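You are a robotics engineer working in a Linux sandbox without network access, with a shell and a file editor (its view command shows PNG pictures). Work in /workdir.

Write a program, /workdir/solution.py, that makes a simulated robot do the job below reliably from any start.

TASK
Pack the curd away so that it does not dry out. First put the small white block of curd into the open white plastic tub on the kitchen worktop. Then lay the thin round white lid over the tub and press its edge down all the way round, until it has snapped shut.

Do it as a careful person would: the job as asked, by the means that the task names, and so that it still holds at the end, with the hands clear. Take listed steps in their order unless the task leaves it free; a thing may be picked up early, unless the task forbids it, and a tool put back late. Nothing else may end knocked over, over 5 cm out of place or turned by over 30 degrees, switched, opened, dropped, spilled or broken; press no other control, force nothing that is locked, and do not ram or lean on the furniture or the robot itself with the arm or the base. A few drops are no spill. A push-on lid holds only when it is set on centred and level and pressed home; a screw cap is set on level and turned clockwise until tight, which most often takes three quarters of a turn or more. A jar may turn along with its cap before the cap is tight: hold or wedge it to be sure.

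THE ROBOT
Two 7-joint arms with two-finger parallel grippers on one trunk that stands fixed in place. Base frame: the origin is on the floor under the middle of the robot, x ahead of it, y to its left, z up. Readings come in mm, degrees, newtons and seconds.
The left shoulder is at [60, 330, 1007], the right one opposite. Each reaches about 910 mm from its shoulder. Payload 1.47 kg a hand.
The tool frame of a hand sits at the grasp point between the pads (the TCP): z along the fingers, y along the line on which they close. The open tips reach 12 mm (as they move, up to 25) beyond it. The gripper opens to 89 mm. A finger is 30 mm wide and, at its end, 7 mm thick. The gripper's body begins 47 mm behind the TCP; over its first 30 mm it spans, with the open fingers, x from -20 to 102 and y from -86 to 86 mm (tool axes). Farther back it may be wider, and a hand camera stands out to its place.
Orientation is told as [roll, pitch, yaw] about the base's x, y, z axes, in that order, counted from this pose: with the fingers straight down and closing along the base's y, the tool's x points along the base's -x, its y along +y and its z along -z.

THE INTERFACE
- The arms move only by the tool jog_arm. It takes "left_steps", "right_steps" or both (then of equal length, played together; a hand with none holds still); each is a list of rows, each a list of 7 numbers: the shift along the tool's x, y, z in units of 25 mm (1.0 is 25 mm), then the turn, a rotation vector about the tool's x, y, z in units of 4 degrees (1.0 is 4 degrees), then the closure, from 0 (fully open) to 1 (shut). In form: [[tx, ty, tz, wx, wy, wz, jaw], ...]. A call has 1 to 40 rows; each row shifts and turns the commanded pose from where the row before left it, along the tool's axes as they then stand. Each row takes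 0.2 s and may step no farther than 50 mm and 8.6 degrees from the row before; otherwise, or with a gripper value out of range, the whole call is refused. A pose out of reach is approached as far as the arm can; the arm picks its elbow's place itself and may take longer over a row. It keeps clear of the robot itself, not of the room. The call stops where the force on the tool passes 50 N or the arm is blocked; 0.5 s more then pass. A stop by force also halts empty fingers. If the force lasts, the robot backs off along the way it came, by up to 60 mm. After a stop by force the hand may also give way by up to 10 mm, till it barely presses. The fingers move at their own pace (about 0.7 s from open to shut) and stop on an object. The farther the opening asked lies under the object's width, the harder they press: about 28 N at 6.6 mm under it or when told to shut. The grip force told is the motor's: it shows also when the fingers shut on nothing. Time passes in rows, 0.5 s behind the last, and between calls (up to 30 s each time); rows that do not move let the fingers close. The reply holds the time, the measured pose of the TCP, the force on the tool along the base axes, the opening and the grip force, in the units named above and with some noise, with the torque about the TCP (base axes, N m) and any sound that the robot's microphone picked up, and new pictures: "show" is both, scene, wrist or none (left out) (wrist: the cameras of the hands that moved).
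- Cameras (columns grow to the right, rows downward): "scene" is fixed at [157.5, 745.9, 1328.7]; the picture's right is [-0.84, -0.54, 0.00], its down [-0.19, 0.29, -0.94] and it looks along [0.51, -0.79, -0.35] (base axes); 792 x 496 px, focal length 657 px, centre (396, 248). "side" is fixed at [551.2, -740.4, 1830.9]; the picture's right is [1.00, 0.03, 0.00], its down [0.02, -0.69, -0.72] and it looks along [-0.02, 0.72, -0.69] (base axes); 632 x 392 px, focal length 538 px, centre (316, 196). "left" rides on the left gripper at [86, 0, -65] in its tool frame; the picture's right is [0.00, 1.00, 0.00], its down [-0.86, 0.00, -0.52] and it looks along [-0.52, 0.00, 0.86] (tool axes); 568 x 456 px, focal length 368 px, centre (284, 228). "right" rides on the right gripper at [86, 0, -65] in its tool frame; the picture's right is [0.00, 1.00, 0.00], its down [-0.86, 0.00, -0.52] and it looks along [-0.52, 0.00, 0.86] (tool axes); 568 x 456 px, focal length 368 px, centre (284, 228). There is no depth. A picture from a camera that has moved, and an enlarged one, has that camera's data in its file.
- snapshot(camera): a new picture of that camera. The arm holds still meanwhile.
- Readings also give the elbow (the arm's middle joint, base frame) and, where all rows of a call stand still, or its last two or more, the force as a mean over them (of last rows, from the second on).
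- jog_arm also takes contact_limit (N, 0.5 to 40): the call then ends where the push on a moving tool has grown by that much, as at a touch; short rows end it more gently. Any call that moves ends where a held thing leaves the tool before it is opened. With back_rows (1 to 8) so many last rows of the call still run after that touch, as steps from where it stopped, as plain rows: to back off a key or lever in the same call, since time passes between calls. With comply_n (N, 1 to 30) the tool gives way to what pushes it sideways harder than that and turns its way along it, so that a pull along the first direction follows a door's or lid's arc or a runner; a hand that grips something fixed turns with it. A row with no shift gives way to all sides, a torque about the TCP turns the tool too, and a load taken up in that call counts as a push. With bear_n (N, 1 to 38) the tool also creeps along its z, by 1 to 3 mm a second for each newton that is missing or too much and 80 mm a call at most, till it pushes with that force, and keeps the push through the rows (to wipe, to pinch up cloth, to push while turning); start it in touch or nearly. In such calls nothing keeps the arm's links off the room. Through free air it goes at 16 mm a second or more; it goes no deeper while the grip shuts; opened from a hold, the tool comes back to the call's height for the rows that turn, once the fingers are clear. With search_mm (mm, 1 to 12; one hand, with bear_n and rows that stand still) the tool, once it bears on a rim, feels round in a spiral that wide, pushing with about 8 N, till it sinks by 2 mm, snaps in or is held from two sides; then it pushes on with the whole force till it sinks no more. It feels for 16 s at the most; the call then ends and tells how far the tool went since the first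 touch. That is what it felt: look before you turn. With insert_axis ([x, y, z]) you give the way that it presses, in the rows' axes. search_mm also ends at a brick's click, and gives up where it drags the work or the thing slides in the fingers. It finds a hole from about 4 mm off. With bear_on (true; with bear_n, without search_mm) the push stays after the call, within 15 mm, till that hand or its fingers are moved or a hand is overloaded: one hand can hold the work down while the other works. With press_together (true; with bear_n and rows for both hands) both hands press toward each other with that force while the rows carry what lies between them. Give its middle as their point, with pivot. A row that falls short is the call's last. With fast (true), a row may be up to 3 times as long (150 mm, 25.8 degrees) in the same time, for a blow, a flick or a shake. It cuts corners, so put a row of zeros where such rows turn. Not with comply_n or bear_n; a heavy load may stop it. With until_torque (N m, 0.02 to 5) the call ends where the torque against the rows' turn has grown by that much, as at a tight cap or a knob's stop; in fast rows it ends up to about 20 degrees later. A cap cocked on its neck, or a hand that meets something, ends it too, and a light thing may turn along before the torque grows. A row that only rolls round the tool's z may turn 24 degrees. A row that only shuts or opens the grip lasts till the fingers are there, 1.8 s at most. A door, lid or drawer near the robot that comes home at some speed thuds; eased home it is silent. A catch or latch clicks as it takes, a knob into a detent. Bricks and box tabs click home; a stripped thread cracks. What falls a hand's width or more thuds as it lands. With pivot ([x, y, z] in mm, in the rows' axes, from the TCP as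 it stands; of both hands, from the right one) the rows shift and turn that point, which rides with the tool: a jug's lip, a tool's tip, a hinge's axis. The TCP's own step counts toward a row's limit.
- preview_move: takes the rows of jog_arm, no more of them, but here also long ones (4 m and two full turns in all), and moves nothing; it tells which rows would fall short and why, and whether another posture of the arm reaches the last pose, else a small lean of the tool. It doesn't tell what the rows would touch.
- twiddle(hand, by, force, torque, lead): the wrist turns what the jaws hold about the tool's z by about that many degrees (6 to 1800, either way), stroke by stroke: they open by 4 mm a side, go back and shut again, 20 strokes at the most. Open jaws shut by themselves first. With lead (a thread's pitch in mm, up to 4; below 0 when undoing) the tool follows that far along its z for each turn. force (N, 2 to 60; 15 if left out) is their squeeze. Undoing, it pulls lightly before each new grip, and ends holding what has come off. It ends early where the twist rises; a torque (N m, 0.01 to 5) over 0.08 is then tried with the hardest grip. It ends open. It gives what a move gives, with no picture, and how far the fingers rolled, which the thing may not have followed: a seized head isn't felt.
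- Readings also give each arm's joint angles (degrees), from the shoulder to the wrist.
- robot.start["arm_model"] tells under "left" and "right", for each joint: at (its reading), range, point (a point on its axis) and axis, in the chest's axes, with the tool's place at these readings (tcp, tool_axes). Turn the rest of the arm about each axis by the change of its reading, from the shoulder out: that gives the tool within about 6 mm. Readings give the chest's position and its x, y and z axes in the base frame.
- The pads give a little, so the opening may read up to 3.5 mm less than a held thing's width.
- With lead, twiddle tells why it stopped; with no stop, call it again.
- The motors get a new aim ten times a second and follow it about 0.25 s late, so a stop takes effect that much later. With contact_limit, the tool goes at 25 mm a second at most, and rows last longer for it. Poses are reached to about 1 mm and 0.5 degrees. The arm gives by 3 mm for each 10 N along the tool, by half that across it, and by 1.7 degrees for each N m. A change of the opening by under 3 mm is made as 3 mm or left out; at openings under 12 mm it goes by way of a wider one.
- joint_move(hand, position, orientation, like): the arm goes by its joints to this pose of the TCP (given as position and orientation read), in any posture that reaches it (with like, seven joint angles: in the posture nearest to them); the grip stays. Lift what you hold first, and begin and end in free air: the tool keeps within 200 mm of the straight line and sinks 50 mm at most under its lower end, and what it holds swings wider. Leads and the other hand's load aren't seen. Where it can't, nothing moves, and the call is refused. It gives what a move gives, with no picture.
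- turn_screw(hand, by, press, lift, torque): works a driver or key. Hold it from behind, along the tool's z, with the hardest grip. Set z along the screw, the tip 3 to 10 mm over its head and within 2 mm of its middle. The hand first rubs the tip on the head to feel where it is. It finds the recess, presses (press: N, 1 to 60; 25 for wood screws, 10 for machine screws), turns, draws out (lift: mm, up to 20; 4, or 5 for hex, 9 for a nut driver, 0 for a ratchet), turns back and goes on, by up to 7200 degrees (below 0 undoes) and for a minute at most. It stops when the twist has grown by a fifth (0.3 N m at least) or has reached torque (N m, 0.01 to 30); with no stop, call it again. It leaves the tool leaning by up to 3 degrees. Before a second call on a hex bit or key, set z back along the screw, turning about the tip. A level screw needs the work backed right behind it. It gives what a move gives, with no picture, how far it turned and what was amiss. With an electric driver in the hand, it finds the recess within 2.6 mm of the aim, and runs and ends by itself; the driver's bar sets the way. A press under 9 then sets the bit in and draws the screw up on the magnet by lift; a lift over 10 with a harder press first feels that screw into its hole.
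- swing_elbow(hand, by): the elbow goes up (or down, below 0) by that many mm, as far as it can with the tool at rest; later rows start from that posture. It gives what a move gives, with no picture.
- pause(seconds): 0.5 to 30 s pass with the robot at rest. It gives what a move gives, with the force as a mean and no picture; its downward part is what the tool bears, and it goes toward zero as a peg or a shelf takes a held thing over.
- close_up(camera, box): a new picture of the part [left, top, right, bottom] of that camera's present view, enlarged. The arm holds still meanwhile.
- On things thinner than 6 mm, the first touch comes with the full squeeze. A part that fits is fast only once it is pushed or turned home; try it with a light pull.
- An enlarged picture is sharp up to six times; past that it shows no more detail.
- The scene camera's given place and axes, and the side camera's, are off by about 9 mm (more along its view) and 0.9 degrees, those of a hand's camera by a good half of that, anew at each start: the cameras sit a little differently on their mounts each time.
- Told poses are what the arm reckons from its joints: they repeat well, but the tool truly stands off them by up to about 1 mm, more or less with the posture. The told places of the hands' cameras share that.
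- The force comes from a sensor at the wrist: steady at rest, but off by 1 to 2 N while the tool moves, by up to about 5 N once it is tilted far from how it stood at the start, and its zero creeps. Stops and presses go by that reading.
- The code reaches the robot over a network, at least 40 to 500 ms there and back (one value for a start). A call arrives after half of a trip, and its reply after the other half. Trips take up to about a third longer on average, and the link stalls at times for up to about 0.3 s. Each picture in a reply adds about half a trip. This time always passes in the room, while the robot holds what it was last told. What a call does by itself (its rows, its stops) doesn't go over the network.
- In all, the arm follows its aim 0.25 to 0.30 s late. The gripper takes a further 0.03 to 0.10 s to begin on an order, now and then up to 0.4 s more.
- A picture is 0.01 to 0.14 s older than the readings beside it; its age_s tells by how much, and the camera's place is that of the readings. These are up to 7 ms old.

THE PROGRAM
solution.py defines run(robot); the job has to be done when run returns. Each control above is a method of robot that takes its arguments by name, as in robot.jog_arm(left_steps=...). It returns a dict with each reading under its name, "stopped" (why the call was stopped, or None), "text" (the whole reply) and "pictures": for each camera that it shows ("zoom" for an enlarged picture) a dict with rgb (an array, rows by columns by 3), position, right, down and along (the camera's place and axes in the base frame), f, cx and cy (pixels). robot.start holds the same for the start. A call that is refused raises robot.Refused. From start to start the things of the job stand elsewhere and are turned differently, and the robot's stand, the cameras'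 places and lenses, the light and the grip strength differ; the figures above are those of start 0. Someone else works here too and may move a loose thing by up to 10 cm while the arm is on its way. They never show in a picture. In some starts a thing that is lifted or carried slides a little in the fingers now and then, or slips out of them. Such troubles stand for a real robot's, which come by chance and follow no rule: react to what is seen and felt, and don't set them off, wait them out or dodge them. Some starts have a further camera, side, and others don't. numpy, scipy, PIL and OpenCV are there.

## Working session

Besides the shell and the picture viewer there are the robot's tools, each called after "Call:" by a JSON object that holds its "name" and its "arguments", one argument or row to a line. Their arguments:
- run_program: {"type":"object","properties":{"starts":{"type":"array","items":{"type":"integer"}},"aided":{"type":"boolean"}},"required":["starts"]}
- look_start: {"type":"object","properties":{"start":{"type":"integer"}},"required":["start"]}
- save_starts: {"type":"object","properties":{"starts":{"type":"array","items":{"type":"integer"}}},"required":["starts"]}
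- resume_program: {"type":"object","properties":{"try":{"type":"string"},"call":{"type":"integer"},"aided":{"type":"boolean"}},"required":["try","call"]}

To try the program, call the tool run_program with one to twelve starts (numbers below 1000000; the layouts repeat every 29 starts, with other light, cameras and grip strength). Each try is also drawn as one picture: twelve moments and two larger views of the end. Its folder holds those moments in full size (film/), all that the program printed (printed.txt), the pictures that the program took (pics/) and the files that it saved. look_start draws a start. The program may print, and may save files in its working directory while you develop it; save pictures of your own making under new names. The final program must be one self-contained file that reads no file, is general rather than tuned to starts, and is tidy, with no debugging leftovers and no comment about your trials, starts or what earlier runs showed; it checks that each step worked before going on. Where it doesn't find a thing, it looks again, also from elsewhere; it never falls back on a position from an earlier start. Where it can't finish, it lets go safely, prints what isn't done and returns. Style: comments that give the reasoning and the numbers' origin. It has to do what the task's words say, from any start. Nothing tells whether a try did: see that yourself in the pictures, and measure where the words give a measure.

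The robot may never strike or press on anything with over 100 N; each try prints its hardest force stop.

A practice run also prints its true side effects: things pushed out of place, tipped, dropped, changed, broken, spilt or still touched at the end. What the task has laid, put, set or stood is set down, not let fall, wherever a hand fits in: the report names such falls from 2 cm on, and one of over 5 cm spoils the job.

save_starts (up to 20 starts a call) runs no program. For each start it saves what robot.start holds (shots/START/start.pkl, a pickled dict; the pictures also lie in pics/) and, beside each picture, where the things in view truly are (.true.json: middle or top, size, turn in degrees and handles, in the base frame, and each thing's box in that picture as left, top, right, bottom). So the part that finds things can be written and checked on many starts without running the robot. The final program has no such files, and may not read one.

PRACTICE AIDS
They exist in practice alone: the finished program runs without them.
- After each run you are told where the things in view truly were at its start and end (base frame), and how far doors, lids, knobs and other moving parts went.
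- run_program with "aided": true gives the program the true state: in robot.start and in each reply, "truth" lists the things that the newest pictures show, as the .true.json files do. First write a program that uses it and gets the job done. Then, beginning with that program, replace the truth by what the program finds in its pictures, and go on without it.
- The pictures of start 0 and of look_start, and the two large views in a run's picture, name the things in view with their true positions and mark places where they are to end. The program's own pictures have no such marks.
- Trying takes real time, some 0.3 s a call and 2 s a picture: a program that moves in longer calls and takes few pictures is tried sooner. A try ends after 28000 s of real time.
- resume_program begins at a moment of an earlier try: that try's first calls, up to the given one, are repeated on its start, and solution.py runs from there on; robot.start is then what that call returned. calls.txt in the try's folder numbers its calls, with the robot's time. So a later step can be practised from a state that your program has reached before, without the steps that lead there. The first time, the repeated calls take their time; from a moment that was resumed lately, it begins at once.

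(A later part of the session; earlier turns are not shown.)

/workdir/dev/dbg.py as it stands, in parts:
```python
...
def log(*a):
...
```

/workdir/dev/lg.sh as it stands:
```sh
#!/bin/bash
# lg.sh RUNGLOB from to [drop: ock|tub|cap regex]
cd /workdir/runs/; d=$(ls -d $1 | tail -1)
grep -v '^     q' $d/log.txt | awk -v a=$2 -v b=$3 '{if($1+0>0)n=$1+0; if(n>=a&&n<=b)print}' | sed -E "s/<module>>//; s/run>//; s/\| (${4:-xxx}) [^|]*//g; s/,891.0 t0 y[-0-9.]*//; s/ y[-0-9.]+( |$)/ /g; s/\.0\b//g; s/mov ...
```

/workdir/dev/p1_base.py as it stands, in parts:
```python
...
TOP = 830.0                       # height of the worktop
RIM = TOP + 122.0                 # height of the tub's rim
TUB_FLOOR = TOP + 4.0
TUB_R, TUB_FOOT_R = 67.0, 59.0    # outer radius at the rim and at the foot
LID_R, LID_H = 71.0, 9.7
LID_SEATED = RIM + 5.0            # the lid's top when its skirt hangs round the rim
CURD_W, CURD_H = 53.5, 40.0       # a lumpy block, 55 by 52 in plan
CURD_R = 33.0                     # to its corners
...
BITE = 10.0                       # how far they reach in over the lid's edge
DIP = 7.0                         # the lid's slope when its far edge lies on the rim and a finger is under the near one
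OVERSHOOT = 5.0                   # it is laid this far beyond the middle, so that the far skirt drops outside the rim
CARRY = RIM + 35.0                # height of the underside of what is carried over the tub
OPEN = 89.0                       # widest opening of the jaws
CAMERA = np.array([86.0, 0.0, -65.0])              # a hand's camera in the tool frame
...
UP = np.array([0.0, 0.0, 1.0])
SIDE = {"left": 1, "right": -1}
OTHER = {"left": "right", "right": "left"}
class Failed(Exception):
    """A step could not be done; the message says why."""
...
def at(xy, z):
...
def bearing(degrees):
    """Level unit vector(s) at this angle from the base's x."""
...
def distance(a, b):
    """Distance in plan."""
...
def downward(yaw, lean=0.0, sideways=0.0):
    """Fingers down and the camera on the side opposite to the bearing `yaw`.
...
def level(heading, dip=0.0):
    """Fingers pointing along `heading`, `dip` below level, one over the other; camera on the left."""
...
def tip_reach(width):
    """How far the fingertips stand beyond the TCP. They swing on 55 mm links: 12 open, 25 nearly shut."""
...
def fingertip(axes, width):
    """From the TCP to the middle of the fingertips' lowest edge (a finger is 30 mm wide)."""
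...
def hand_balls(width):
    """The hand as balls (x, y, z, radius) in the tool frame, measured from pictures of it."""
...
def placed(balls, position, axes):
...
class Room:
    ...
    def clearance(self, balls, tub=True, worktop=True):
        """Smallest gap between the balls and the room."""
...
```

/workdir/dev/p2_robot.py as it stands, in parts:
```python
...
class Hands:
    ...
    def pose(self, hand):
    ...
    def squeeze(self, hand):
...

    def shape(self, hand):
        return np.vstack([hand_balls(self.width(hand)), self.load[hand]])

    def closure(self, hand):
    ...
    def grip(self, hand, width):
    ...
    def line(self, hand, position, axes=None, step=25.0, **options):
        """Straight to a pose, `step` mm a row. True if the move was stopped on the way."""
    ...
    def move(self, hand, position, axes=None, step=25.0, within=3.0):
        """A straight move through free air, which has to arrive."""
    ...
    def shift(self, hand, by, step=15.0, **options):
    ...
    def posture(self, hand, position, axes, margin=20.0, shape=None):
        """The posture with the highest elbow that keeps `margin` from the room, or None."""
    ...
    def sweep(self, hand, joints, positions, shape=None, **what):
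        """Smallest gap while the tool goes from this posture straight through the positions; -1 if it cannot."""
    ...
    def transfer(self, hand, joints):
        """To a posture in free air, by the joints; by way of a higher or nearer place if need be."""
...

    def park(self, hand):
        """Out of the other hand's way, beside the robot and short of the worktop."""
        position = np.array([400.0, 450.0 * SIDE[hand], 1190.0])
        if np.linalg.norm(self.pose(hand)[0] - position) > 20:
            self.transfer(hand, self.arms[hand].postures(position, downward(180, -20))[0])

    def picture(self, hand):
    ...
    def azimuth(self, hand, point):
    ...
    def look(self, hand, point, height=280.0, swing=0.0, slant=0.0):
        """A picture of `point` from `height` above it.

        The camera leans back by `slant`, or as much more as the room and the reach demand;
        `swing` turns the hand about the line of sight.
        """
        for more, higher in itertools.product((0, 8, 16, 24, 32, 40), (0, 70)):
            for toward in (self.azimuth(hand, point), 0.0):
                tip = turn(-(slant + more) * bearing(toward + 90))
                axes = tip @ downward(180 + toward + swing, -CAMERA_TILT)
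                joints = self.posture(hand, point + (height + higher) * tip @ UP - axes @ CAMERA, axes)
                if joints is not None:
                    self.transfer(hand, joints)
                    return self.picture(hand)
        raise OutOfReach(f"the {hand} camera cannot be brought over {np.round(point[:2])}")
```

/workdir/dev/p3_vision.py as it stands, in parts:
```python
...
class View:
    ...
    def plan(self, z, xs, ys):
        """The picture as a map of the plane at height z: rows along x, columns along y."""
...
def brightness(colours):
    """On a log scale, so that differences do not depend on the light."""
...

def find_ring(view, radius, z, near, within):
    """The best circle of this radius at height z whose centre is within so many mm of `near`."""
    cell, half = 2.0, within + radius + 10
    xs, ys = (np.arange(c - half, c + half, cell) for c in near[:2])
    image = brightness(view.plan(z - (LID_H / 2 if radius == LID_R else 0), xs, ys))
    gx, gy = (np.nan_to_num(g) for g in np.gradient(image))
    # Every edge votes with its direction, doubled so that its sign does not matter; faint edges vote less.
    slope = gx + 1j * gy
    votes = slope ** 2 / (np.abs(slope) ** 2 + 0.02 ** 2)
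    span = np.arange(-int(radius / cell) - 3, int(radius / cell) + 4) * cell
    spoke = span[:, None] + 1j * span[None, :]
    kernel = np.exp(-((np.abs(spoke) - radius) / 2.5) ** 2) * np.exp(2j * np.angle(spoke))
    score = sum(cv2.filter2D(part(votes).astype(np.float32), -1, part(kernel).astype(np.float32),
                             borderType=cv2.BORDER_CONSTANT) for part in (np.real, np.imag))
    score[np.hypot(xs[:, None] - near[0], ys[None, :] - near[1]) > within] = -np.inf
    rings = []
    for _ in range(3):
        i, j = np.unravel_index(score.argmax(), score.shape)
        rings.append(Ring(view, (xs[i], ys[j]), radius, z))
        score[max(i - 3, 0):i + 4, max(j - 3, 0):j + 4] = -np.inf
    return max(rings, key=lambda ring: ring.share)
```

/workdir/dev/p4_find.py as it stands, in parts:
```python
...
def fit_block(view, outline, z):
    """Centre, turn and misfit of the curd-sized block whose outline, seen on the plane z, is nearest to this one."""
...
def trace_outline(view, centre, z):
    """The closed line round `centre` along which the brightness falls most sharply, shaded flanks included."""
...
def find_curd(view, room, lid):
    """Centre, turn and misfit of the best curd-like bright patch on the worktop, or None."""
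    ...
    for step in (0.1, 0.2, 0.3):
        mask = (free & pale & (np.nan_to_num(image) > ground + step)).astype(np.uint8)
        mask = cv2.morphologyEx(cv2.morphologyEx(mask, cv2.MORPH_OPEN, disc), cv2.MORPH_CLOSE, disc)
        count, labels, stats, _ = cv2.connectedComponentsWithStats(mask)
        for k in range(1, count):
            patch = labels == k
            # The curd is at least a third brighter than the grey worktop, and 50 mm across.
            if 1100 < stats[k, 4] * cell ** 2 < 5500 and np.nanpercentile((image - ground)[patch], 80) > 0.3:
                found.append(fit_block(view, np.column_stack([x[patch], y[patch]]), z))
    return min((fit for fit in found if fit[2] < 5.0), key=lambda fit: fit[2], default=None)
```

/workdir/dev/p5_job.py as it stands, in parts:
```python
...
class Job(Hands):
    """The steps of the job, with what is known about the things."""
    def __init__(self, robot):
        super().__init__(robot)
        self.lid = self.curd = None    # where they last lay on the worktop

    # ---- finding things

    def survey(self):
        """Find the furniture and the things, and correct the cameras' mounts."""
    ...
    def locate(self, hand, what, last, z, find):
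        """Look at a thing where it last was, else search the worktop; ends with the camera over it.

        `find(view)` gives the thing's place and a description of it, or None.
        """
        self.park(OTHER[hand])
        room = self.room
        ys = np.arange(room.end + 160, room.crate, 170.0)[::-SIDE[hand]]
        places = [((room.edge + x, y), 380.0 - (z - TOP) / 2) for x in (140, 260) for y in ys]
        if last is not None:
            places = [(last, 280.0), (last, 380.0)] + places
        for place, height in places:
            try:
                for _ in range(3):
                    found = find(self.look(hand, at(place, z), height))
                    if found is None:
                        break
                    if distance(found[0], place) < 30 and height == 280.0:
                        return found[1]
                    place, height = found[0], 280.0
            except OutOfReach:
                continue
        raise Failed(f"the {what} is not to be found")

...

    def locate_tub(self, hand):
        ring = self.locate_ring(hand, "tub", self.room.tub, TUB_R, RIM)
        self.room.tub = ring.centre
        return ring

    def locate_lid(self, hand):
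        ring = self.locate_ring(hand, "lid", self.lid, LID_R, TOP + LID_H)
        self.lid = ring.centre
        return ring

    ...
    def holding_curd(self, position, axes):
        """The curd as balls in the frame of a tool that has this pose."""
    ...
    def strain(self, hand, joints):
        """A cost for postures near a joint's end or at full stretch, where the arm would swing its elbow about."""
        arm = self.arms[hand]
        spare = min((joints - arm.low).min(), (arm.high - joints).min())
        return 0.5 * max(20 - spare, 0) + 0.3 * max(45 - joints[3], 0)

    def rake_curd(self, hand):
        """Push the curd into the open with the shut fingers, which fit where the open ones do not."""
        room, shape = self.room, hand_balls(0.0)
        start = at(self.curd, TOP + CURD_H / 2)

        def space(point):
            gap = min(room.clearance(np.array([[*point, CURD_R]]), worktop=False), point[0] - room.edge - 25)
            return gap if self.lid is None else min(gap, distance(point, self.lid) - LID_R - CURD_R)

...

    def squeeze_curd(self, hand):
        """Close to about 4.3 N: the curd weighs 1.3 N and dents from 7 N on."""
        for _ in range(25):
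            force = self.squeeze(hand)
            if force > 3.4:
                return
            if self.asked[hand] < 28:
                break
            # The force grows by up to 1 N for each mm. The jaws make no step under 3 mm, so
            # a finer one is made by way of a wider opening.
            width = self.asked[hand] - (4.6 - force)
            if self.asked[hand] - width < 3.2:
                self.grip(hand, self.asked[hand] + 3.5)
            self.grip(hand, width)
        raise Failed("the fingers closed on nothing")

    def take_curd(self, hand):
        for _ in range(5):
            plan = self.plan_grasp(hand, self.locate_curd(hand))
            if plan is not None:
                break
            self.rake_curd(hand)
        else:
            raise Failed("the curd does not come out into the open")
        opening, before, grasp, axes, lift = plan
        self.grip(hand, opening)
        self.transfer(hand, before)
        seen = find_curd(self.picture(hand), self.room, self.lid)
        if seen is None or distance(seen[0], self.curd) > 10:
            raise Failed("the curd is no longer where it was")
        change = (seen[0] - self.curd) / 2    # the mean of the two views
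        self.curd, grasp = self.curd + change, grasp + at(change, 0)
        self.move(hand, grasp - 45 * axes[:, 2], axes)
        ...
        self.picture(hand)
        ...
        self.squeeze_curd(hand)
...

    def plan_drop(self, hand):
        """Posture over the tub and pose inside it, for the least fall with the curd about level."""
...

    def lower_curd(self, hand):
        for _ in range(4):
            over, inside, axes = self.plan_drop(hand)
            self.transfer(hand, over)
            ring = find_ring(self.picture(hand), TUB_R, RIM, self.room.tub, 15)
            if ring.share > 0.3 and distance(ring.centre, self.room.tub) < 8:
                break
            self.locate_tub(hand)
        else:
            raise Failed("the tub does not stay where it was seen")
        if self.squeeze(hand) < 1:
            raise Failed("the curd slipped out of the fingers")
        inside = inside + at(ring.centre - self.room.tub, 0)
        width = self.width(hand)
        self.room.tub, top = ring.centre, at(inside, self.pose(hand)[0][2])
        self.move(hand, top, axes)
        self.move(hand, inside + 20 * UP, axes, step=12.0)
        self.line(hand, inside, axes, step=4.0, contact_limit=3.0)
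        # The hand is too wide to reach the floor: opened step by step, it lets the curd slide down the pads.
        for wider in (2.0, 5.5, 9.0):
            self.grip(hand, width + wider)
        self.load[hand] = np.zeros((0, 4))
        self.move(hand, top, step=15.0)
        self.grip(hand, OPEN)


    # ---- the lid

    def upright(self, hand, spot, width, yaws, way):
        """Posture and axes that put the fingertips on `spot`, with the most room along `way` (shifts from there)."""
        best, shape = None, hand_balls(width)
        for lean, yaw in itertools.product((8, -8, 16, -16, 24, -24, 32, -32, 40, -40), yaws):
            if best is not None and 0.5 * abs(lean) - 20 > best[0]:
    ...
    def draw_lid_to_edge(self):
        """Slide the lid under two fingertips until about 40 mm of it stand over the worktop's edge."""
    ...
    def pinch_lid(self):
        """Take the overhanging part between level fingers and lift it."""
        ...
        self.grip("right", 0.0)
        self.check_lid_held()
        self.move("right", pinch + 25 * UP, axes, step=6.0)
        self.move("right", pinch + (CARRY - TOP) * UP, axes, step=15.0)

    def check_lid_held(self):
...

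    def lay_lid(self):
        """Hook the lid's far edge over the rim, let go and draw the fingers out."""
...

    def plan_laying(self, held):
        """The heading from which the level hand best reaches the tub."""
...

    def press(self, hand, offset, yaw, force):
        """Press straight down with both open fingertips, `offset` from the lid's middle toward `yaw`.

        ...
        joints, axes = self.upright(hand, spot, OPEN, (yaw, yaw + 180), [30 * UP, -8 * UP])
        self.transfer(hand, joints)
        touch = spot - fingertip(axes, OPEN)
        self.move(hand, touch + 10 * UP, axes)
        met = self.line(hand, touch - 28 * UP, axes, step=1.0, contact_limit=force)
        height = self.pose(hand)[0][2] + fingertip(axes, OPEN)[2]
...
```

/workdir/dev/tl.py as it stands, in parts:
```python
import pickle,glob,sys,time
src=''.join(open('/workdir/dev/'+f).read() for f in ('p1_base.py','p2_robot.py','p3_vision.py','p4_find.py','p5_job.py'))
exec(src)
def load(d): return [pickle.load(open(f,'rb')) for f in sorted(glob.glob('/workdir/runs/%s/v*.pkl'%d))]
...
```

View /tmp/a.png

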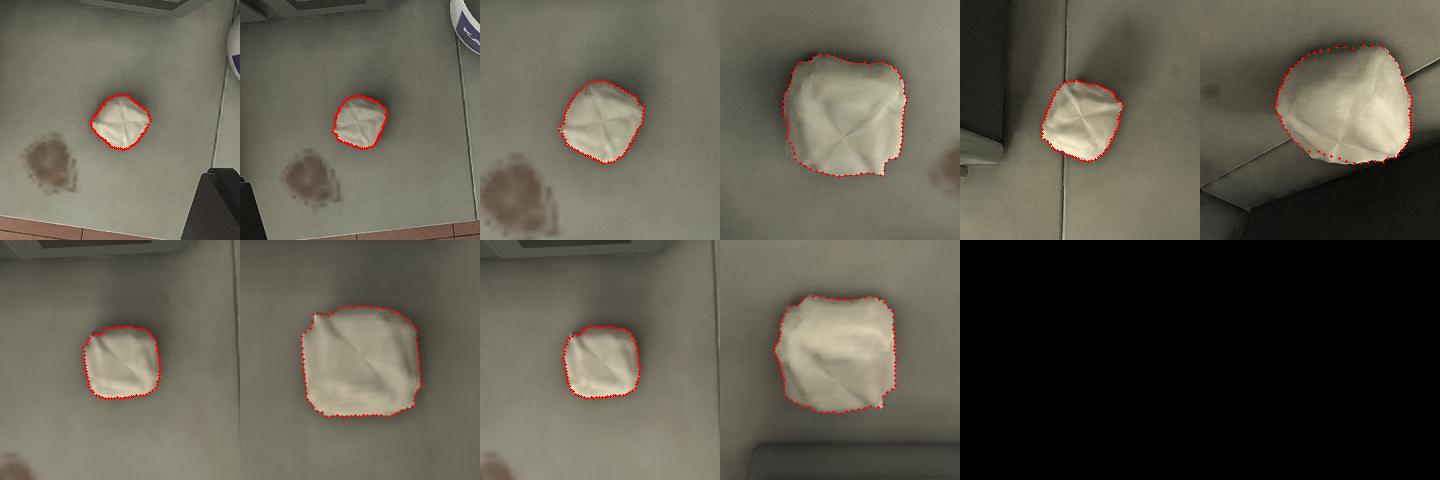

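```bash
cd /workdir/dev; python3 - <<'E'
s=open('p4_find.py').read()
s=s.replace('''                found.append(fit_block(view, np.column_stack([x[patch], y[patch]]), z))
''','''                centre = fit_block(view, np.column_stack([x[patch], y[patch]]), z)[0]
                found.append(fit_block(view, trace_outline(view, centre, z), z))
''')
s+='''def disc(view, centre, radius, z):
    """Brightness on a 1 mm grid over a level disc; NaN outside it."""
    span = np.arange(-radius, radius + 1.0)
    image = brightness(view.plan(z, centre[0] + span, centre[1] + span))
    return np.where(np.hypot(span[:, None], span) <= radius, image, np.nan)


def is_covered(view, centre):
    """True if an even surface lies at the height of the rim; an open tub is shaded inside."""
    low, high = np.nanpercentile(disc(view, centre, 55, RIM), [10, 90])
    return high - low < 0.2


def floor_relief(view, centre):
    """How uneven the middle of the tub's floor looks. Bare, it is smooth; the curd shows its outline."""
    image = disc(view, centre, 44, TUB_FLOOR + CURD_H / 2)
    fine, coarse = (cv2.GaussianBlur(image, (k, k), sigma) for k, sigma in ((5, 1.2), (13, 3.5)))
    return float(np.nanpercentile(np.abs(fine - coarse), 93))


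'''
open('p4_find.py','w').write(s)

s=open('p2_robot.py').read()
s=s.replace('''        for more, higher in itertools.product((0, 8, 16, 24, 32, 40), (0, 70)):''','''        shape = self.shape(hand) if self.holds(hand) else hand_balls(OPEN)
        for more, higher in itertools.product((0, 8, 16, 24, 32, 40), (0, 70)):''')
s=s.replace("tip @ UP - axes @ CAMERA, axes)\n","tip @ UP - axes @ CAMERA, axes, 20.0, shape)\n")
s=s.replace('''                    self.transfer(hand, joints)
                    return self.picture(hand)''','''                    self.transfer(hand, joints)
                    if not self.holds(hand):    # open fingers leave the middle of the picture free
                        self.grip(hand, OPEN)
                    return self.picture(hand)''')
s=s.replace('''    def shape(self, hand):
        return np.vstack([hand_balls(self.width(hand)), self.load[hand]])
''','''    def holds(self, hand):
        """True while what the hand took is still between its fingers."""
        return len(self.load[hand]) > 0 and self.squeeze(hand) > 1.0 and self.width(hand) > 5.0

    def shape(self, hand):
        balls = hand_balls(self.width(hand))
        return np.vstack([balls, self.load[hand]]) if self.holds(hand) else balls
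''')
s=s.replace('''        arm = self.arms[hand]

        def detours(q):''','''        arm = self.arms[hand]
        if np.abs(joints - self.joints(hand)).max() < 1:
            return

        def detours(q):''')
s=s.replace('''    def park(self, hand):''','''    def back_off(self, hand):
        """Into free air after a step went wrong: straight up out of the tub, elsewhere back along the fingers."""
        position, axes = self.pose(hand)
        if position[2] < RIM + 50 and position[0] > self.room.edge - 70:
            in_tub = self.room.tub is not None and distance(position, self.room.tub) < 45 and axes[2, 2] < -0.5
            self.shift(hand, (RIM + 85 - position[2]) * UP if in_tub else -70 * axes[:, 2])

    def park(self, hand):''')
open('p2_robot.py','w').write(s)

s=open('p5_job.py').read()
s=s.replace("        self.lid = self.curd = None    # where they last lay on the worktop\n","""        self.lid = self.curd = None    # where they last lay on the worktop
        self.taken_at = {}             # the pose in which a hand took what it holds
""")
s=s.replace('''        self.park(OTHER[hand])
        room = self.room
''','''        if not self.holds(OTHER[hand]):
            self.park(OTHER[hand])
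        room = self.room
''')
s=s.replace('''    def locate_tub(self, hand):''','''    def locate_tub(self, hand="left"):''').replace('''    def locate_lid(self, hand):''','''    def locate_lid(self, hand="right"):''')
a=s.index("    def rake_curd"); b=s.index("    def squeeze_curd")
s=s[:a]+'''    def push(self, hand, centre, radius, top, pull):
        """Push a round thing by `pull` with the shut fingers, at the height of `centre`. False if they do not fit."""
        shape, way = hand_balls(0.0), pull / np.linalg.norm(pull)
        on_tub = centre[2] > RIM - 30
        for lean, quarter, sideways in itertools.product((0, 12, -12, 24, -24, 36, -36, 48, -48), range(4), (0, 1)):
            yaw = np.degrees(np.arctan2(way[1], way[0])) + 90 * quarter
            axes = downward(yaw, 0, lean) if sideways else downward(yaw, lean)
            # The leading corner of the fingertips goes to that height, and the hand back until it just touches.
            tips = placed(shape[shape[:, 2] > tip_reach(0.0) - 5], 0, axes)
            touch = centre - tips[(tips[:, :3] @ way).argmax(), 2] * UP
            balls = placed(shape, touch - at(centre, 0), axes)
            balls = balls[balls[:, 2] - balls[:, 3] < top]
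            along, across = balls[:, :3] @ way, balls[:, :3] @ np.cross(UP, way)
            inside = (balls[:, 3] + radius) ** 2 - across ** 2
            if not (inside > 0).any() or abs(tips[:, :3].mean(0) @ np.cross(UP, way)) > 20:
                continue
            touch = touch - way * (along + np.sqrt(np.abs(inside)))[inside > 0].max()
            behind, end = touch - 8 * way, touch + pull
            what = dict(worktop=False, tub=not on_tub)
            if min(self.room.clearance(placed(shape, p, axes), **what) for p in (behind, end)) < 4:
                continue
            above = self.posture(hand, behind + 45 * UP, axes, 4.0, shape)
            if above is None or self.sweep(hand, above, [behind, end, end + 50 * UP], shape, **what) < 4:
                continue
            self.grip(hand, 0.0)
            self.transfer(hand, above)
            if not self.line(hand, behind, axes, step=3.0, contact_limit=3.0):
                self.line(hand, end, axes, step=3.0, contact_limit=5.0)
                self.shift(hand, -6 * way)
            self.shift(hand, 50 * UP)
            return True
        return False

    def rake_curd(self, hand):
        """Push the curd into the open: the shut fingers fit where the open ones do not."""
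        room, start = self.room, at(self.curd, TOP + CURD_H / 2 + 2)

        def space(point):
            gap = min(room.clearance(np.array([[*point, CURD_R]]), worktop=False), point[0] - room.edge - 25)
            return gap if self.lid is None else min(gap, distance(point, self.lid) - LID_R - CURD_R)

        def merit(pull):
            far = max(distance(start + pull, self.arms[hand].points[1]) - 650, 0)
            return min(space(start + pull), 70) - 0.3 * far - 0.05 * np.linalg.norm(pull)

        pulls = [length * bearing(a) for a in range(0, 360, 15) for length in (50, 90, 130)]
        for pull in sorted(pulls, key=merit, reverse=True):
            free = min(space(start + part * pull) for part in np.linspace(0, 1, 8)) > min(space(start) - 3, 5)
            if free and merit(pull) > merit(0 * UP) + 5 and self.push(hand, start, CURD_R, TOP + CURD_H, pull):
                self.curd = (start + pull)[:2]
                return
        raise Failed("the curd lies where neither a grasp nor a push fits")

'''+s[b:]
a=s.index("        seen = find_curd(self.picture(hand), self.room, self.lid)"); b=s.index("    def plan_drop")
s=s[:a]+'''        self.move(hand, grasp - 48 * axes[:, 2], axes)
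        seen = find_curd(self.picture(hand), self.room, self.lid)    # a last look, the fingertips just above it
        if seen is None or distance(seen[0], self.curd) > 8:
            self.curd = self.curd if seen is None else seen[0]
            raise Failed("the curd is no longer where it was")
        if self.line(hand, grasp, axes, step=3.0, contact_limit=3.0):
            raise Failed("the fingers met something beside the curd")
        self.picture(hand)
        self.grip(hand, opening - 14)
        self.squeeze_curd(hand)
        self.load[hand], self.taken_at[hand] = self.holding_curd(*self.pose(hand)), self.pose(hand)
        self.move(hand, grasp + 15 * UP, step=5.0)
        self.move(hand, grasp + lift, step=15.0)

'''+s[b:]
a=s.index("    def lower_curd"); b=s.index("    # ---- the lid")
s=s[:a]+'''    def lower_curd(self, hand):
        over, inside, axes = self.plan_drop(hand)
        self.transfer(hand, over)
        height = self.pose(hand)[0][2]
        # Look for the rim once with the curd just above it, and again before letting go.
        for z, step in ((height - 22, 10.0), (inside[2] + 35, 5.0)):
            if self.line(hand, at(inside, z), axes, step, contact_limit=3.0):
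                raise Failed("the curd met something or slipped on its way into the tub")
            ring = find_ring(self.picture(hand), TUB_R, RIM, self.room.tub, 15)
            log('rim', ring.centre - self.room.tub, ring.share, ring.scale)
            if ring.share < 0.25 or distance(ring.centre, self.room.tub) > 7:
                raise Failed("the tub is no longer where it was")
        self.line(hand, inside, axes, step=4.0, contact_limit=3.0)
        # The hand is too wide to reach the floor: opened step by step, it lets the curd slide down the pads.
        width = self.width(hand)
        for wider in (2.0, 5.5, 9.0):
            self.grip(hand, width + wider)
        self.load[hand] = np.zeros((0, 4))
        self.move(hand, at(inside, height), step=15.0)

    def pack_curd(self):
        """One try at the first step. True once the curd is seen in the tub."""
        ring = self.locate_tub()
        if not self.holds("left"):
            log('relief', floor_relief(ring.view, ring.centre), is_covered(ring.view, ring.centre))
            if floor_relief(ring.view, ring.centre) > 0.02 and self.taken_at:
                return True
            self.take_curd("left")
        self.lower_curd("left")
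        return False

'''+s[b:]
s=s.replace('''        self.check_lid_held()
        self.move("right", pinch + 25''','''        self.load["right"], self.taken_at["right"] = np.array([[0, 0, tip_reach(LID_H), LID_H / 2]]), (pinch, axes)
        self.check_lid_held()
        self.move("right", pinch + 25''')
a=s.index("    def lay_lid"); b=s.index("    def plan_laying")
s=s[:a]+'''    def watch_lid(self):
        """The held lid's middle in the tool frame, from the left camera, which also checks that the tub stayed."""
        self.check_lid_held()
        position, axes = self.pose("right")
        view = self.picture("left")
        middle = position + axes[:, 2] * (LID_R - BITE + tip_reach(LID_H))
        lid = find_ring(view, LID_R, middle[2] + LID_H / 2, middle, 40)
        tub = find_ring(view, TUB_R, RIM, self.room.tub, 120, beyond=25)
        log('watch', lid.centre - middle[:2], lid.share, lid.scale, 'tub', tub.centre - self.room.tub, tub.share)
        if lid.share < 0.5:
            raise Failed("the lid is not to be seen in the fingers")
        if tub.share > 0.3:
            raise Failed("the tub is no longer where it was")
        return axes.T @ (at(lid.centre, middle[2]) - position)

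    def lay_lid(self):
        """Hook the lid's far edge over the rim, let go and draw the fingers out."""
        hand = "right"
        held = np.array([0, 0, LID_R - BITE + tip_reach(LID_H)])    # the lid's middle in the tool frame
        heading = self.plan_laying(held)
        axes, ahead = level(heading), bearing(heading)
        self.move(hand, at(self.room.tub, CARRY + LID_H / 2) - axes @ held, axes, step=15.0)
        self.move(hand, at(self.room.tub, RIM + 22) - axes @ held, axes, step=8.0)
        held = self.watch_lid()
        axes = level(heading, DIP)
        # The lower finger, 7 mm thick, has to stay above the rim when it has opened.
        height = RIM + 17 - axes[2, 2] * tip_reach(LID_H)
        laid = at(self.room.tub + (OVERSHOOT * ahead - axes @ held)[:2], height)
        self.move(hand, laid + 10 * UP, axes, step=6.0, within=1.5)
        self.move(hand, laid, axes, step=3.0, within=1.5)
        self.watch_lid()
        self.grip(hand, 16.0)
        self.load[hand] = np.zeros((0, 4))
        self.shift(hand, -30 * ahead, step=2.0)
        self.shift(hand, -40 * ahead + 30 * UP)

'''+s[b:]
a=s.index("    def press(self")
s=s[:a]+'''    def press(self, offset, yaw, force):
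        """Press straight down with both open fingertips, `offset` from the lid's middle toward `yaw`.

        Gives the height of the lid there.
        """
        hand = "left"
        spot = at(self.room.tub, LID_SEATED) + offset * bearing(yaw)
        joints, axes = self.upright(hand, spot, OPEN, (yaw, yaw + 180), [30 * UP, -8 * UP])
        self.transfer(hand, joints)
        touch = spot - fingertip(axes, OPEN)
        self.move(hand, touch + 12 * UP, axes)
        lid = find_ring(self.picture(hand), LID_R, LID_SEATED, self.room.tub, 15)
        log('press', lid.centre - self.room.tub, lid.share, lid.scale)
        if lid.share < 0.25 or distance(lid.centre, self.room.tub) > 7:
            raise Failed("the lid is no longer where it was")
        met = self.line(hand, touch - 26 * UP, axes, step=1.0, contact_limit=force)
        height = self.pose(hand)[0][2] + fingertip(axes, OPEN)[2]
        self.move(hand, touch + 30 * UP, axes, step=12.0, within=12.0)
        if not met:
            raise Failed("the lid gave way under the fingers")
        return height

    def press_shut(self):
        """Press across the lid till it snaps, then two points of its edge at a time, all the way round."""
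        self.park("right")
        yaw = self.azimuth("left", self.room.tub)
        for force in (26.0, 34.0):
            if not self.snapped:
                log('height', self.press(0.0, yaw, force), self.snapped)
        # Fingers 89 mm apart and 40 mm from the middle stand on the lid's edge, over the tub's
        # rim, while their joint push stays within the tub's foot and cannot tip it.
        heights = [self.press(40.0, yaw + a, 26.0) for a in (-30, 0, 30, 210, 180, 150)]
        log('heights', np.round(heights, 1), self.snapped)
        return self.snapped and np.ptp(heights) < 4

    def close_tub(self):
        """One try at the second step, from whatever state the lid is in. True once it is shut."""
        if self.holds("right"):
            self.locate_tub()
            self.lay_lid()
        lid = find_ring(self.look("left", at(self.room.tub, RIM)), LID_R, LID_SEATED, self.room.tub, 120)
        log('on tub', lid.centre - self.room.tub, lid.share, lid.scale, is_covered(lid.view, lid.centre))
        if lid.share < 0.55 or not is_covered(lid.view, lid.centre):
            self.locate_tub()
            self.draw_lid_to_edge()
            self.pinch_lid()
            return False
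        off = at(self.room.tub - lid.centre, 0)
        if np.linalg.norm(off) > 3.5:
            self.park("right")
            self.push("left", at(lid.centre, RIM - 1), LID_R, LID_SEATED + 3, off * (1 + 1.0 / np.linalg.norm(off)))
            return False
        self.room.tub = lid.centre
        return self.press_shut()

    # ---- the whole

    def until_done(self, step, tries):
        """Repeat a step, each time from a fresh look, until it says that it is done."""
        trouble = "it did not come right"
        for _ in range(tries):
            try:
                if step():
                    return
            except Failed as failed:
                trouble = str(failed)
                print(f"Trying again: {trouble}.")
                log('FAILED', trouble)
                for hand in SIDE:
                    self.back_off(hand)
        raise Failed(trouble)


def run(robot):
    job = Job(robot)
    job.survey()
    job.until_done(job.pack_curd, 8)
    job.until_done(job.close_tub, 10)
    for hand in SIDE:
        job.park(hand)
'''
open('p5_job.py','w').write(s)
s=open('p3_vision.py').read()
s=s.replace('''def find_ring(view, radius, z, near, within):
    """The best circle of this radius at height z whose centre is within so many mm of `near`."""''','''def find_ring(view, radius, z, near, within, beyond=0.0):
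    """The best circle of this radius at height z whose centre is `beyond` to `within` mm from `near`."""''')
s=s.replace('''    score[np.hypot(xs[:, None] - near[0], ys[None, :] - near[1]) > within] = -np.inf
''','''    away = np.hypot(xs[:, None] - near[0], ys[None, :] - near[1])
    score[(away > within) | (away < beyond)] = -np.inf
''')
open('p3_vision.py','w').write(s)
E
cat > b.sh <<'E'
#!/bin/bash
cd /workdir/dev; ./mk.sh p1_base.py p2_robot.py p3_vision.py p4_find.py p5_job.py dbg.py "$@"
E
chmod +x b.sh
cat > e12.py <<'E'
_pd = Job.plan_drop
def _higher(self, h):
    o, i, a = _pd(self, h); return o, i + 30 * UP, a
Job.plan_drop = _higher
E
./b.sh e12.py
```

```text
(no output)
```

Call:
{"name": "run_program", "arguments": {
  "starts": [6],
  "aided": true
}}

```text
start 6: the program crashed; ended at 195 s after 151 calls; force stops 0; side effects: cheese tub was pushed out of place; cheese tub/cap is still touched; picture: runs/019_start6/film.png
truly, at the start (base frame, mm): curd block middle [701.0, 295.0, 850.0], turned 91.0 degrees; cream tub middle [686.0, 129.0, 891.0], turned 82.0 degrees; stereo tuning knob middle [777.0, 278.0, 1020.0], turned to 0.0 degrees (shut 0.0, open 270.0); cream tub cap middle [630.0, -100.0, 835.0], turned 180.0 degrees; stereo volume knob middle [778.0, 373.0, 1020.0], turned to 0.0 degrees (shut 0.0, open 240.0)
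truly, at the end (base frame, mm): curd block middle [633.0, 137.0, 854.0], turned 98.0 degrees; cheese tub top [625.0, 127.0, 834.0], turned 81.0 degrees; cream tub middle [625.0, 127.0, 891.0], turned 81.0 degrees; cream tub cap middle [484.0, 125.0, 972.0], turned 179.0 degrees; stereo tuning knob middle [777.0, 278.0, 1020.0], turned to 0.0 degrees (shut 0.0, open 270.0); stereo volume knob middle [778.0, 373.0, 1020.0], turned to 0.0 degrees (shut 0.0, open 240.0); far cassette flap middle [781.0, 308.0, 911.0], turned to -0.0 degrees (shut 0.0, open 38.0); middle kitchen drawer middle [708.0, 210.0, 725.0], slid to 0.0 (shut 0.0, open 343.0); stereo power knob middle [777.0, 468.0, 1020.0], turned to 0.0 degrees (shut 0.0, open 70.0)
truly, parts that move: stereo tuning knob turns from 0 (shut) to 270 (open) degrees: 0 at the start, 0 to 0 on the way, 0 at the end; stereo volume knob turns from 0 (shut) to 240 (open) degrees: 0 at the start, 0 to 0 on the way, 0 at the end; far kitchen drawer slides from 0 (shut) to 343 (open) mm: 0 at the start, 0 to 0 on the way, 0 at the end; far cassette flap turns from 0 (shut) to 38 (open) degrees: -0 at the start, -0 to -0 on the way, -0 at the end; stereo power knob turns from 0 (shut) to 70 (open) degrees: 0 at the start, 0 to 0 on the way, 0 at the end; near cassette flap turns from 0 (shut) to 38 (open) degrees: -0 at the start, -0 to -0 on the way, -0 at the end; middle kitchen drawer slides from 0 (shut) to 343 (open) mm: 0 at the start, 0 to 0 on the way, 0 at the end; near kitchen drawer slides from 0 (shut) to 343 (open) mm: 0 at the start, 0 to 0 on the way, 0 at the end
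Trying again: the tub is no longer where it was.
Trying again: the tub is no longer where it was.
Trying again: the tub is no longer where it was.
Trying again: the tub is no longer where it was.
Trying again: the tub is no longer where it was.
Trying again: the tub is no longer where it was.
Trying again: the tub is no longer where it was.
Trying again: the tub is no longer where it was.
Trying again: the tub is no longer where it was.
Traceback (most recent call last):
  File "solution.py", line 1255, in run
    job.until_done(job.close_tub, 10)
    ~~~~~~~~~~~~~~^^^^^^^^^^^^^^^^^^^
  File "solution.py", line 1248, in until_done
    raise Failed(trouble)
<run_path>.Failed: the tub is no longer where it was
```

```bash
cd /workdir/dev; ./lg.sh '0*_start6' 28 56 cap | grep -v picture;  ./lg.sh '0*_start6' 57 140 ock | grep -v picture
```

```text
28 pack_curd>take_curd>transfer l t43 p 654.4,293.4,1070 o 0,-7.9,5.9 F -0.2,0.4,1.4 w 82.1 ff 0.1  | ock 701,295,850 t0 | tub 686,129
29 pack_curd>take_curd>transfer l t44 p 686.2,292.9,937.9 o 0.1,-7.8,6 F -0.3,0.2,1.3 w 82.1 ff 0  | ock 701,295,850 t0 | tub 686,129 
30 take_curd>mv l t45 p 689.8,293.1,916.8 o 0,-8,6 F 0.1,0.3,0.8 w 82.1 ff 0.1  | ock 701,295,850 t0 | tub 686,129 
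32 pack_curd>take_curd>line l t49 p 696.9,293.9,869.9 o 0,-8.1,6 F -0.3,0,0.9 w 82.1 ff 0  | ock 701,295,850 t0 | tub 686,129 
34 pack_curd>take_curd>grip l t51 p 696.8,293.9,869.9 o 0,-8.1,6 F 0.1,0.1,0.8 w 66.7 ff 0  | ock 701,295,850 t0 | tub 686,129 
35 take_curd>squeeze_curd>grip l t52 p 696.8,293.9,869.9 o 0,-8.1,6 F -0.2,0.4,1 w 62.9 ff 0  | ock 701,295,850 t0 | tub 686,129 
36 take_curd>squeeze_curd>grip l t53 p 696.8,293.9,869.9 o 0,-8.1,6 F -0.4,0.1,1 w 58.1 ff 0.1  | ock 701,295,850 t0 | tub 686,129 
37 take_curd>squeeze_curd>grip l t55 p 696.8,293.9,869.9 o 0,-8.1,6 F 0,0.1,1 w 54 ff 0  | ock 701,295,850 t0 | tub 686,129 
38 take_curd>squeeze_curd>grip l t56 p 696.8,293.8,870.7 o 0,-8.1,6 F -0.1,-0.3,2.3 w 49.7 ff 1.4  | ock 701,294,850 t0 | tub 686,129 
39 take_curd>squeeze_curd>grip l t58 p 696.8,293.6,870.7 o 0,-8.2,6 F 0.1,-0.3,3.6 w 46.4 ff 3.3  | ock 701,294,850 t0 | tub 686,129 
40 take_curd>squeeze_curd>grip l t59 p 696.6,293.7,869.4 o 0,-8.2,6 F -0.2,0.3,0.3 w 50 ff 1.3  | ock 702,294,851 t2 | tub 686,129 
41 take_curd>squeeze_curd>grip l t60 p 697,293.5,869.9 o -0.1,-8.1,6.1 F 0,0.1,1.7 w 46.7 ff 4.8 STOP | ock 701,294,850 t0 | tub 686,129 
   >> ['stopped in row 3 (left hand): the held thing left the tool; the commanded pose is now the measured one']
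42 take_curd>mv l t62 p 696.4,294.2,884.1 o -0.1,-8.1,6.1 F -0.1,0.2,-0.4 w 45.6 ff 2.3  | ock 701,295,864 t1 | tub 686,129 
43 take_curd>mv l t65 p 696.3,293.9,1026.4 o -0.1,-8.1,6.1 F 0.2,0.2,-0.3 w 45.6 ff 2.2  | ock 700,295,1006 t1 | tub 686,129 
44 pack_curd>lower_curd>transfer l t66 p 682.9,127.9,1027.3 o 0,-8.1,6.2 F -0.1,0.1,-0.3 w 45.6 ff 2.2  | ock 687,129,1007 t1 | tub 686,129 
45 pack_curd>lower_curd>line l t68 p 683.5,127.9,1004.5 o 0,-8.1,6.2 F -0.4,0.3,-0.2 w 45.6 ff 2.3  | ock 688,128,984 t1 | tub 686,129 
rim [ 0.35325719 -0.57990188] 0.6666666666666666 0.9999466279274041
47 pack_curd>lower_curd>line l t70 p 683.1,127.3,980.8 o 0,-7.8,5.9 F -0.2,0.4,-0.2 w 45.6 ff 2  | ock 687,128,960 t0 | tub 686,129 
rim [ 0.22764333 -0.53915672] 0.6333333333333333 0.9994758872561915
49 pack_curd>lower_curd>line l t72 p 683.7,128.4,944.4 o 0,-7.8,5.9 F 0.3,0.3,-0.2 w 45.6 ff 2.4  | ock 688,129,924 t0 | tub 686,129 
50 pack_curd>lower_curd>grip l t74 p 683.9,128.4,945.4 o 0,-7.8,5.9 F -0.1,0.3,1.4 w 48.3 ff 0.1  | ock 694,139,854 t0 | tub 686,129 
51 pack_curd>lower_curd>grip l t75 p 683.9,128.4,945.4 o 0,-7.8,5.9 F 0.1,0.4,1.1 w 51.3 ff 0.1  | ock 694,139,854 t0 | tub 686,129 
52 pack_curd>lower_curd>grip l t76 p 683.9,128.4,945.4 o 0,-7.8,5.9 F 0,0.1,0.9 w 54.3 ff 0.1  | ock 694,139,854 t0 | tub 686,129 
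53 lower_curd>mv l t78 p 682.6,128,1027 o 0,-7.8,5.9 F 0.2,0.4,1.1 w 54.3 ff 0.1  | ock 694,139,854 t0 | tub 686,129 
54 locate>look>transfer l t82 p 646.9,141.1,1132.3 o -0.3,31.3,162.1 F -0.5,0.6,3.8 w 54.3 ff 0  | ock 694,139,854 t0 | tub 686,129 
55 locate>look>grip l t83 p 647,141.1,1132.2 o -0.3,31.3,162 F -0.7,0.6,3.6 w 88.8 ff 0.1  | ock 694,139,854 t0 | tub 686,129 
relief 0.08626026660203934 False
57 close_tub>look>transfer l t84 p 647.3,140,1132 o -0.3,31.3,162 F -0.9,0.4,3.4 w 88.8 ff 0  | tub 686,129 | cap 630,-100,835 t0 
on tub [-0.27639298  0.40389128] 1 0.9326388396552936 False
59 locate>look>transfer l t85 p 647.3,140.1,1132 o -0.3,31.3,162 F -0.7,0.5,3.5 w 88.8 ff 0.1  | tub 686,129 | cap 630,-100,835 t0 
61 locate>park>transfer l t86 p 399.8,450.4,1190.4 o 0,20.4,179.9 F -0.5,0.5,2.6 w 88.8 ff 0  | tub 686,129
62 locate>look>transfer r t88 p 596.6,-114.8,1019.2 o 0,31.1,-158.3 F 0.4,-0.2,-0.2 w 88.8 ff 0  | tub 686,129 | cap 630,-100,835 t0 
64 close_tub>draw_lid_to_edge>grip r t90 p 596.6,-115.2,1019 o 0,31.2,-158.3 F 0.6,-0.3,-0.2 w 40 ff 0  | tub 686,129 | cap 630,-100,835 t0 
65 close_tub>draw_lid_to_edge>transfer r t94 p 641.9,-100.3,915.3 o -0.1,-8,-0.1 F 0.7,-0.3,-0.1 w 40 ff 0  | tub 686,129 | cap 630,-100,835 t0 
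66 draw_lid_to_edge>mv r t95 p 641.6,-99.7,875.4 o -0.1,-8,-0.2 F 0.5,-0.1,0 w 40 ff 0.1  | tub 686,129 | cap 630,-100,835 t0 
67 close_tub>draw_lid_to_edge>line r t97 p 642.9,-99.1,865.6 o 0,-8,0.3 F 0.5,0.1,0.2 w 40 ff 0.1 STOP | tub 686,129 | cap 631,-100,835 t0 
68 draw_lid_to_edge>shift>line r t101 p 565.4,-99.5,865.3 o 0,-8.3,0.4 F 2.3,-0.5,5.5 w 40 ff 0.3  | tub 686,129 | cap 565,-98,835 t0 
69 draw_lid_to_edge>shift>line r t103 p 563.6,-100.7,916.4 o 0,-8,0.3 F 0.6,-0.1,-0.3 w 40 ff 0  | tub 686,129 | cap 564,-98,835 t0 
70 locate>look>transfer r t107 p 593.2,-114.7,1020.1 o 0,31.1,-158.3 F 0.7,-0.4,-0.4 w 40 ff 0.1  | tub 686,129 | cap 564,-98,835 t0 
71 locate>look>grip r t108 p 593.3,-114.7,1019.9 o 0,31.1,-158.3 F 0.6,-0.3,-0.3 w 88.8 ff 0.1  | tub 686,129 | cap 564,-98,835 t0 
73 locate>look>transfer r t110 p 526.5,-114.6,1019.5 o 0,31.2,-155.2 F 0.7,-0.3,-0.1 w 88.8 ff 0.1  | tub 686,129 | cap 564,-98,835 t0 
75 close_tub>pinch_lid>grip r t111 p 526.9,-114.6,1019.7 o 0,31.2,-155.3 F 0.5,-0.2,-0.1 w 34.3 ff 0  | tub 686,129 | cap 564,-98,835 t0 
76 close_tub>pinch_lid>transfer r t114 p 428.7,-98.1,834.9 o 90.1,-0.1,-90 F 0.6,-0.2,-0.3 w 34.3 ff 0  | tub 686,129 | cap 564,-98,835 t0 
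77 close_tub>pinch_lid>line r t118 p 477.7,-98.1,834.1 o 90.1,-0.1,-90.1 F 0.5,-0.1,-0.3 w 34.3 ff 0.1  | tub 686,129 | cap 564,-98,835 t0 
78 pinch_lid>mv r t118 p 478.6,-97.9,835.5 o 90,0.4,-90.1 F 0.7,-0.3,-0.4 w 34.3 ff 0.1  | tub 686,129 | cap 564,-98,835 t0 
79 close_tub>pinch_lid>grip r t120 p 478.6,-97.9,835.5 o 90,0.4,-90.1 F 0.4,0,-0.1 w 9.7 ff 22.4  | tub 686,129 | cap 564,-98,835 t0 
80 pinch_lid>mv r t122 p 479.3,-98.5,860.2 o 89.6,-0.3,-90.1 F 0.6,-0.2,-0.4 w 9.7 ff 21.4  | tub 686,129 | cap 565,-99,859 t1 
81 pinch_lid>mv r t124 p 478,-98,991.8 o 89.9,0.2,-89.5 F 0.4,-0.2,-0.4 w 9.7 ff 21.8  | tub 686,129 | cap 563,-98,988 t3 
82 locate>look>transfer l t126 p 647.3,139.2,1131.1 o 0,31,162.3 F -0.8,0.4,3.7 w 88.8 ff 0  | tub 686,129 | cap 564,-98,988 t3 
84 lay_lid>mv r t131 p 600,129.1,991.5 o 90.1,0,-89.8 F 0.5,-0.1,-0.4 w 9.7 ff 21.4  | tub 686,129 | cap 685,129,988 t3 
85 lay_lid>mv r t132 p 599.2,128.8,973.9 o 90.1,0,-90.3 F 0.4,0,-0.3 w 9.7 ff 22.2  | tub 686,129 | cap 685,128,971 t3 
watch [-2.48890165 -0.94329469] 0.9583333333333334 0.9705635365725159 tub [ 0.99003689 -8.63284426] 0.325
FAILED the tub is no longer where it was
87 back_off>shift>line r t134 p 529.6,129.3,974.1 o 90.1,0,-90.3 F 0.4,0.1,-0.3 w 9.7 ff 22.3  | tub 686,129 | cap 615,128,971 t3 
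88 locate>look>transfer l t135 p 647.9,140.2,1132 o 0,31.2,161.9 F -0.5,0.4,3.7 w 88.8 ff 0.1  | tub 686,129 | cap 615,128,971 t3 
90 locate>look>transfer l t136 p 571.3,140.3,1131.4 o 0,31.4,159.7 F -0.9,0.2,3.6 w 88.8 ff 0  | tub 686,129 | cap 615,128,971 t3 
92 lay_lid>mv r t138 p 533.1,126.6,992 o 90.1,0,-89.8 F 0.4,-0.2,-0.5 w 9.7 ff 22.3  | tub 686,129 | cap 618,126,989 t3 
93 lay_lid>mv r t139 p 532.8,127.2,974 o 89.9,-0.1,-90.3 F 0.4,-0.1,-0.2 w 9.7 ff 22.2  | tub 686,129 | cap 618,126,971 t3 
watch [-2.17741845 -0.40004184] 0.9666666666666667 0.9698774901776284 tub [65.70652733  1.13349582] 0.6416666666666667
FAILED the tub is no longer where it was
95 back_off>shift>line r t141 p 462.7,127.9,974.2 o 89.9,-0.1,-90.3 F 0.4,-0.1,-0.2 w 9.7 ff 21.5  | tub 686,129 | cap 548,127,971 t3 
96 locate>look>transfer l t142 p 581.6,140.6,1132.2 o 0,31.3,160.2 F -0.9,0.3,3.2 w 88.8 ff 0  | tub 686,129 | cap 548,127,971 t3 
98 locate>look>transfer l t143 p 646.5,140.8,1132.1 o 0,31.1,162.1 F -1,0.6,3.6 w 88.8 ff 0  | tub 686,129 | cap 548,127,971 t3 
100 lay_lid>mv r t146 p 599.9,128.2,991.8 o 90,-0.1,-90.1 F 0.2,-0.2,-0.3 w 9.7 ff 22.1  | tub 686,129 | cap 686,128,988 t3 
101 lay_lid>mv r t148 p 600,128,974.4 o 90,-0.1,-90.1 F 0.4,-0.1,-0.3 w 9.7 ff 21.9  | tub 686,129 | cap 685,127,971 t3 
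watch [-2.65730962 -0.76231271] 0.95 0.9703249107178777 tub [ 1.81561833 -8.16019948] 0.31666666666666665
FAILED the tub is no longer where it was
103 back_off>shift>line r t150 p 529.3,127.8,974.7 o 89.9,-0.1,-89.8 F 0.4,0.1,-0.3 w 9.7 ff 21.8  | tub 686,129 | cap 615,127,971 t3 
105 locate>look>transfer l t151 p 571.1,139.9,1132.5 o 0,31.3,159.8 F -0.7,0.6,3.3 w 88.8 ff 0.2  | tub 686,129 | cap 615,128,971 t3 
107 lay_lid>mv r t152 p 533.4,126.9,991.4 o 89.9,-0.1,-89.9 F 0.2,-0.3,-0.3 w 9.7 ff 21.9  | tub 686,129 | cap 619,127,988 t3 
108 lay_lid>mv r t154 p 533.2,126.5,974.1 o 90.3,0.1,-89.9 F 0.3,-0.1,-0.2 w 9.7 ff 21.5  | tub 686,129 | cap 619,126,971 t3 
watch [-2.27853629 -0.55417871] 0.975 0.9704211130326365 tub [65.93113704  1.25952903] 0.6166666666666667
FAILED the tub is no longer where it was
110 back_off>shift>line r t156 p 462.4,126.9,974.5 o 90.3,0.1,-90.1 F 0.4,-0.3,-0.3 w 9.7 ff 21.9  | tub 686,129 | cap 548,126,971 t3 
111 locate>look>transfer l t156 p 581.1,140.6,1131.6 o 0,31.2,159.8 F -0.8,0.4,3.2 w 88.8 ff 0.1  | tub 686,129 | cap 548,126,971 t3 
113 locate>look>transfer l t158 p 647.4,140.7,1132.2 o 0,31.3,162 F -0.5,0.2,3.5 w 88.8 ff 0  | tub 686,129 | cap 548,126,971 t3 
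115 lay_lid>mv r t161 p 598.9,128.7,991.1 o 89.8,0,-90.1 F 0.2,-0.1,-0.4 w 9.7 ff 22.2  | tub 686,129 | cap 684,128,988 t3 
116 lay_lid>mv r t162 p 599.2,128.7,974.3 o 89.8,0,-90.2 F 0.4,-0.4,-0.2 w 9.7 ff 22  | tub 686,129 | cap 684,128,971 t3 
watch [-2.76226586 -0.80193271] 0.9583333333333334 0.9702699258755517 tub [ 0.95498205 -8.08073377] 0.3416666666666667
FAILED the tub is no longer where it was
118 back_off>shift>line r t164 p 529,128.2,974.3 o 90.3,0.2,-90 F 0.4,-0.2,-0.3 w 9.7 ff 21.3  | tub 686,129 | cap 614,128,971 t3 
120 locate>look>transfer l t165 p 570.3,140.1,1131.7 o 0,31.4,159.8 F -0.6,0.1,3.5 w 88.8 ff 0  | tub 686,129 | cap 615,128,971 t3 
122 lay_lid>mv r t167 p 533,127.4,991.6 o 89.8,0,-90 F 0.3,-0.3,-0.3 w 9.7 ff 21.2  | tub 686,129 | cap 618,127,988 t3 
123 lay_lid>mv r t168 p 532.4,126.1,973.6 o 89.8,0,-90 F 0.3,-0.1,-0.3 w 9.7 ff 21.8  | tub 686,129 | cap 618,126,970 t3 
watch [-2.4528317  -0.35721908] 0.975 0.9714098261198505 tub [66.22662856  1.37083272] 0.625
FAILED the tub is no longer where it was
125 back_off>shift>line r t170 p 463,126.6,974.4 o 89.8,0,-90 F 0.3,-0.3,-0.4 w 9.7 ff 21.8  | tub 686,129 | cap 548,126,971 t3 
126 locate>look>transfer l t171 p 581.3,140.6,1132.1 o 0,31.3,159.9 F -0.8,0.3,3.5 w 88.8 ff 0.1  | tub 686,129 | cap 548,126,971 t3 
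128 locate>look>transfer l t172 p 647.3,141,1131.9 o 0.1,31,162.3 F -0.7,0.4,3.4 w 88.8 ff 0  | tub 686,129 | cap 548,126,971 t3 
130 lay_lid>mv r t176 p 598.9,128.6,992.1 o 90.1,0,-89.8 F 0.2,-0.1,-0.1 w 9.7 ff 22.5  | tub 686,129 | cap 684,129,989 t3 
131 lay_lid>mv r t177 p 598.8,127.9,974.2 o 90.1,0,-89.8 F 0.3,-0.2,-0.3 w 9.7 ff 21.9  | tub 686,129 | cap 684,128,971 t3 
watch [-2.4607853  -0.88663475] 0.9583333333333334 0.9699301499357201 tub [1.49602323 6.0271053 ] 0.2916666666666667
133 lay_lid>mv r t178 p 607.4,130,982.2 o 83,0,-90.3 F 0.2,-0.1,-0.3 w 9.7 ff 21.5  | tub 686,129 | cap 692,129,968 t10 
134 lay_lid>mv r t180 p 607.8,129.1,972.7 o 83.3,0,-90.3 F 0.5,-0.1,1 w 9.7 ff 21.6  | tub 686,129 | cap 692,128,960 t9 
watch [-4.49951914 -0.89697456] 0.8916666666666667 0.967133240921395 tub [10.15350067 -2.4924389 ] 0.4583333333333333
FAILED the tub is no longer where it was
136 back_off>shift>line r t182 p 537.7,129.1,981 o 83.1,0,-90.1 F 0.2,-0.2,-0.2 w 9.7 ff 22.1  | tub 625,127 | cap 622,128,968 t9 
138 locate>look>transfer l t183 p 578.6,140.4,1131.6 o 0,31.2,159.9 F -0.8,0.4,3.8 w 88.8 ff 0.2  | tub 625,127 | cap 622,128,968 t9 
140 lay_lid>mv r t184 p 537.9,126.9,991.5 o 90,0,-89.9 F 0,-0.2,-0.4 w 9.7 ff 22.5  | tub 625,127 | cap 623,126,989 t2 
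```

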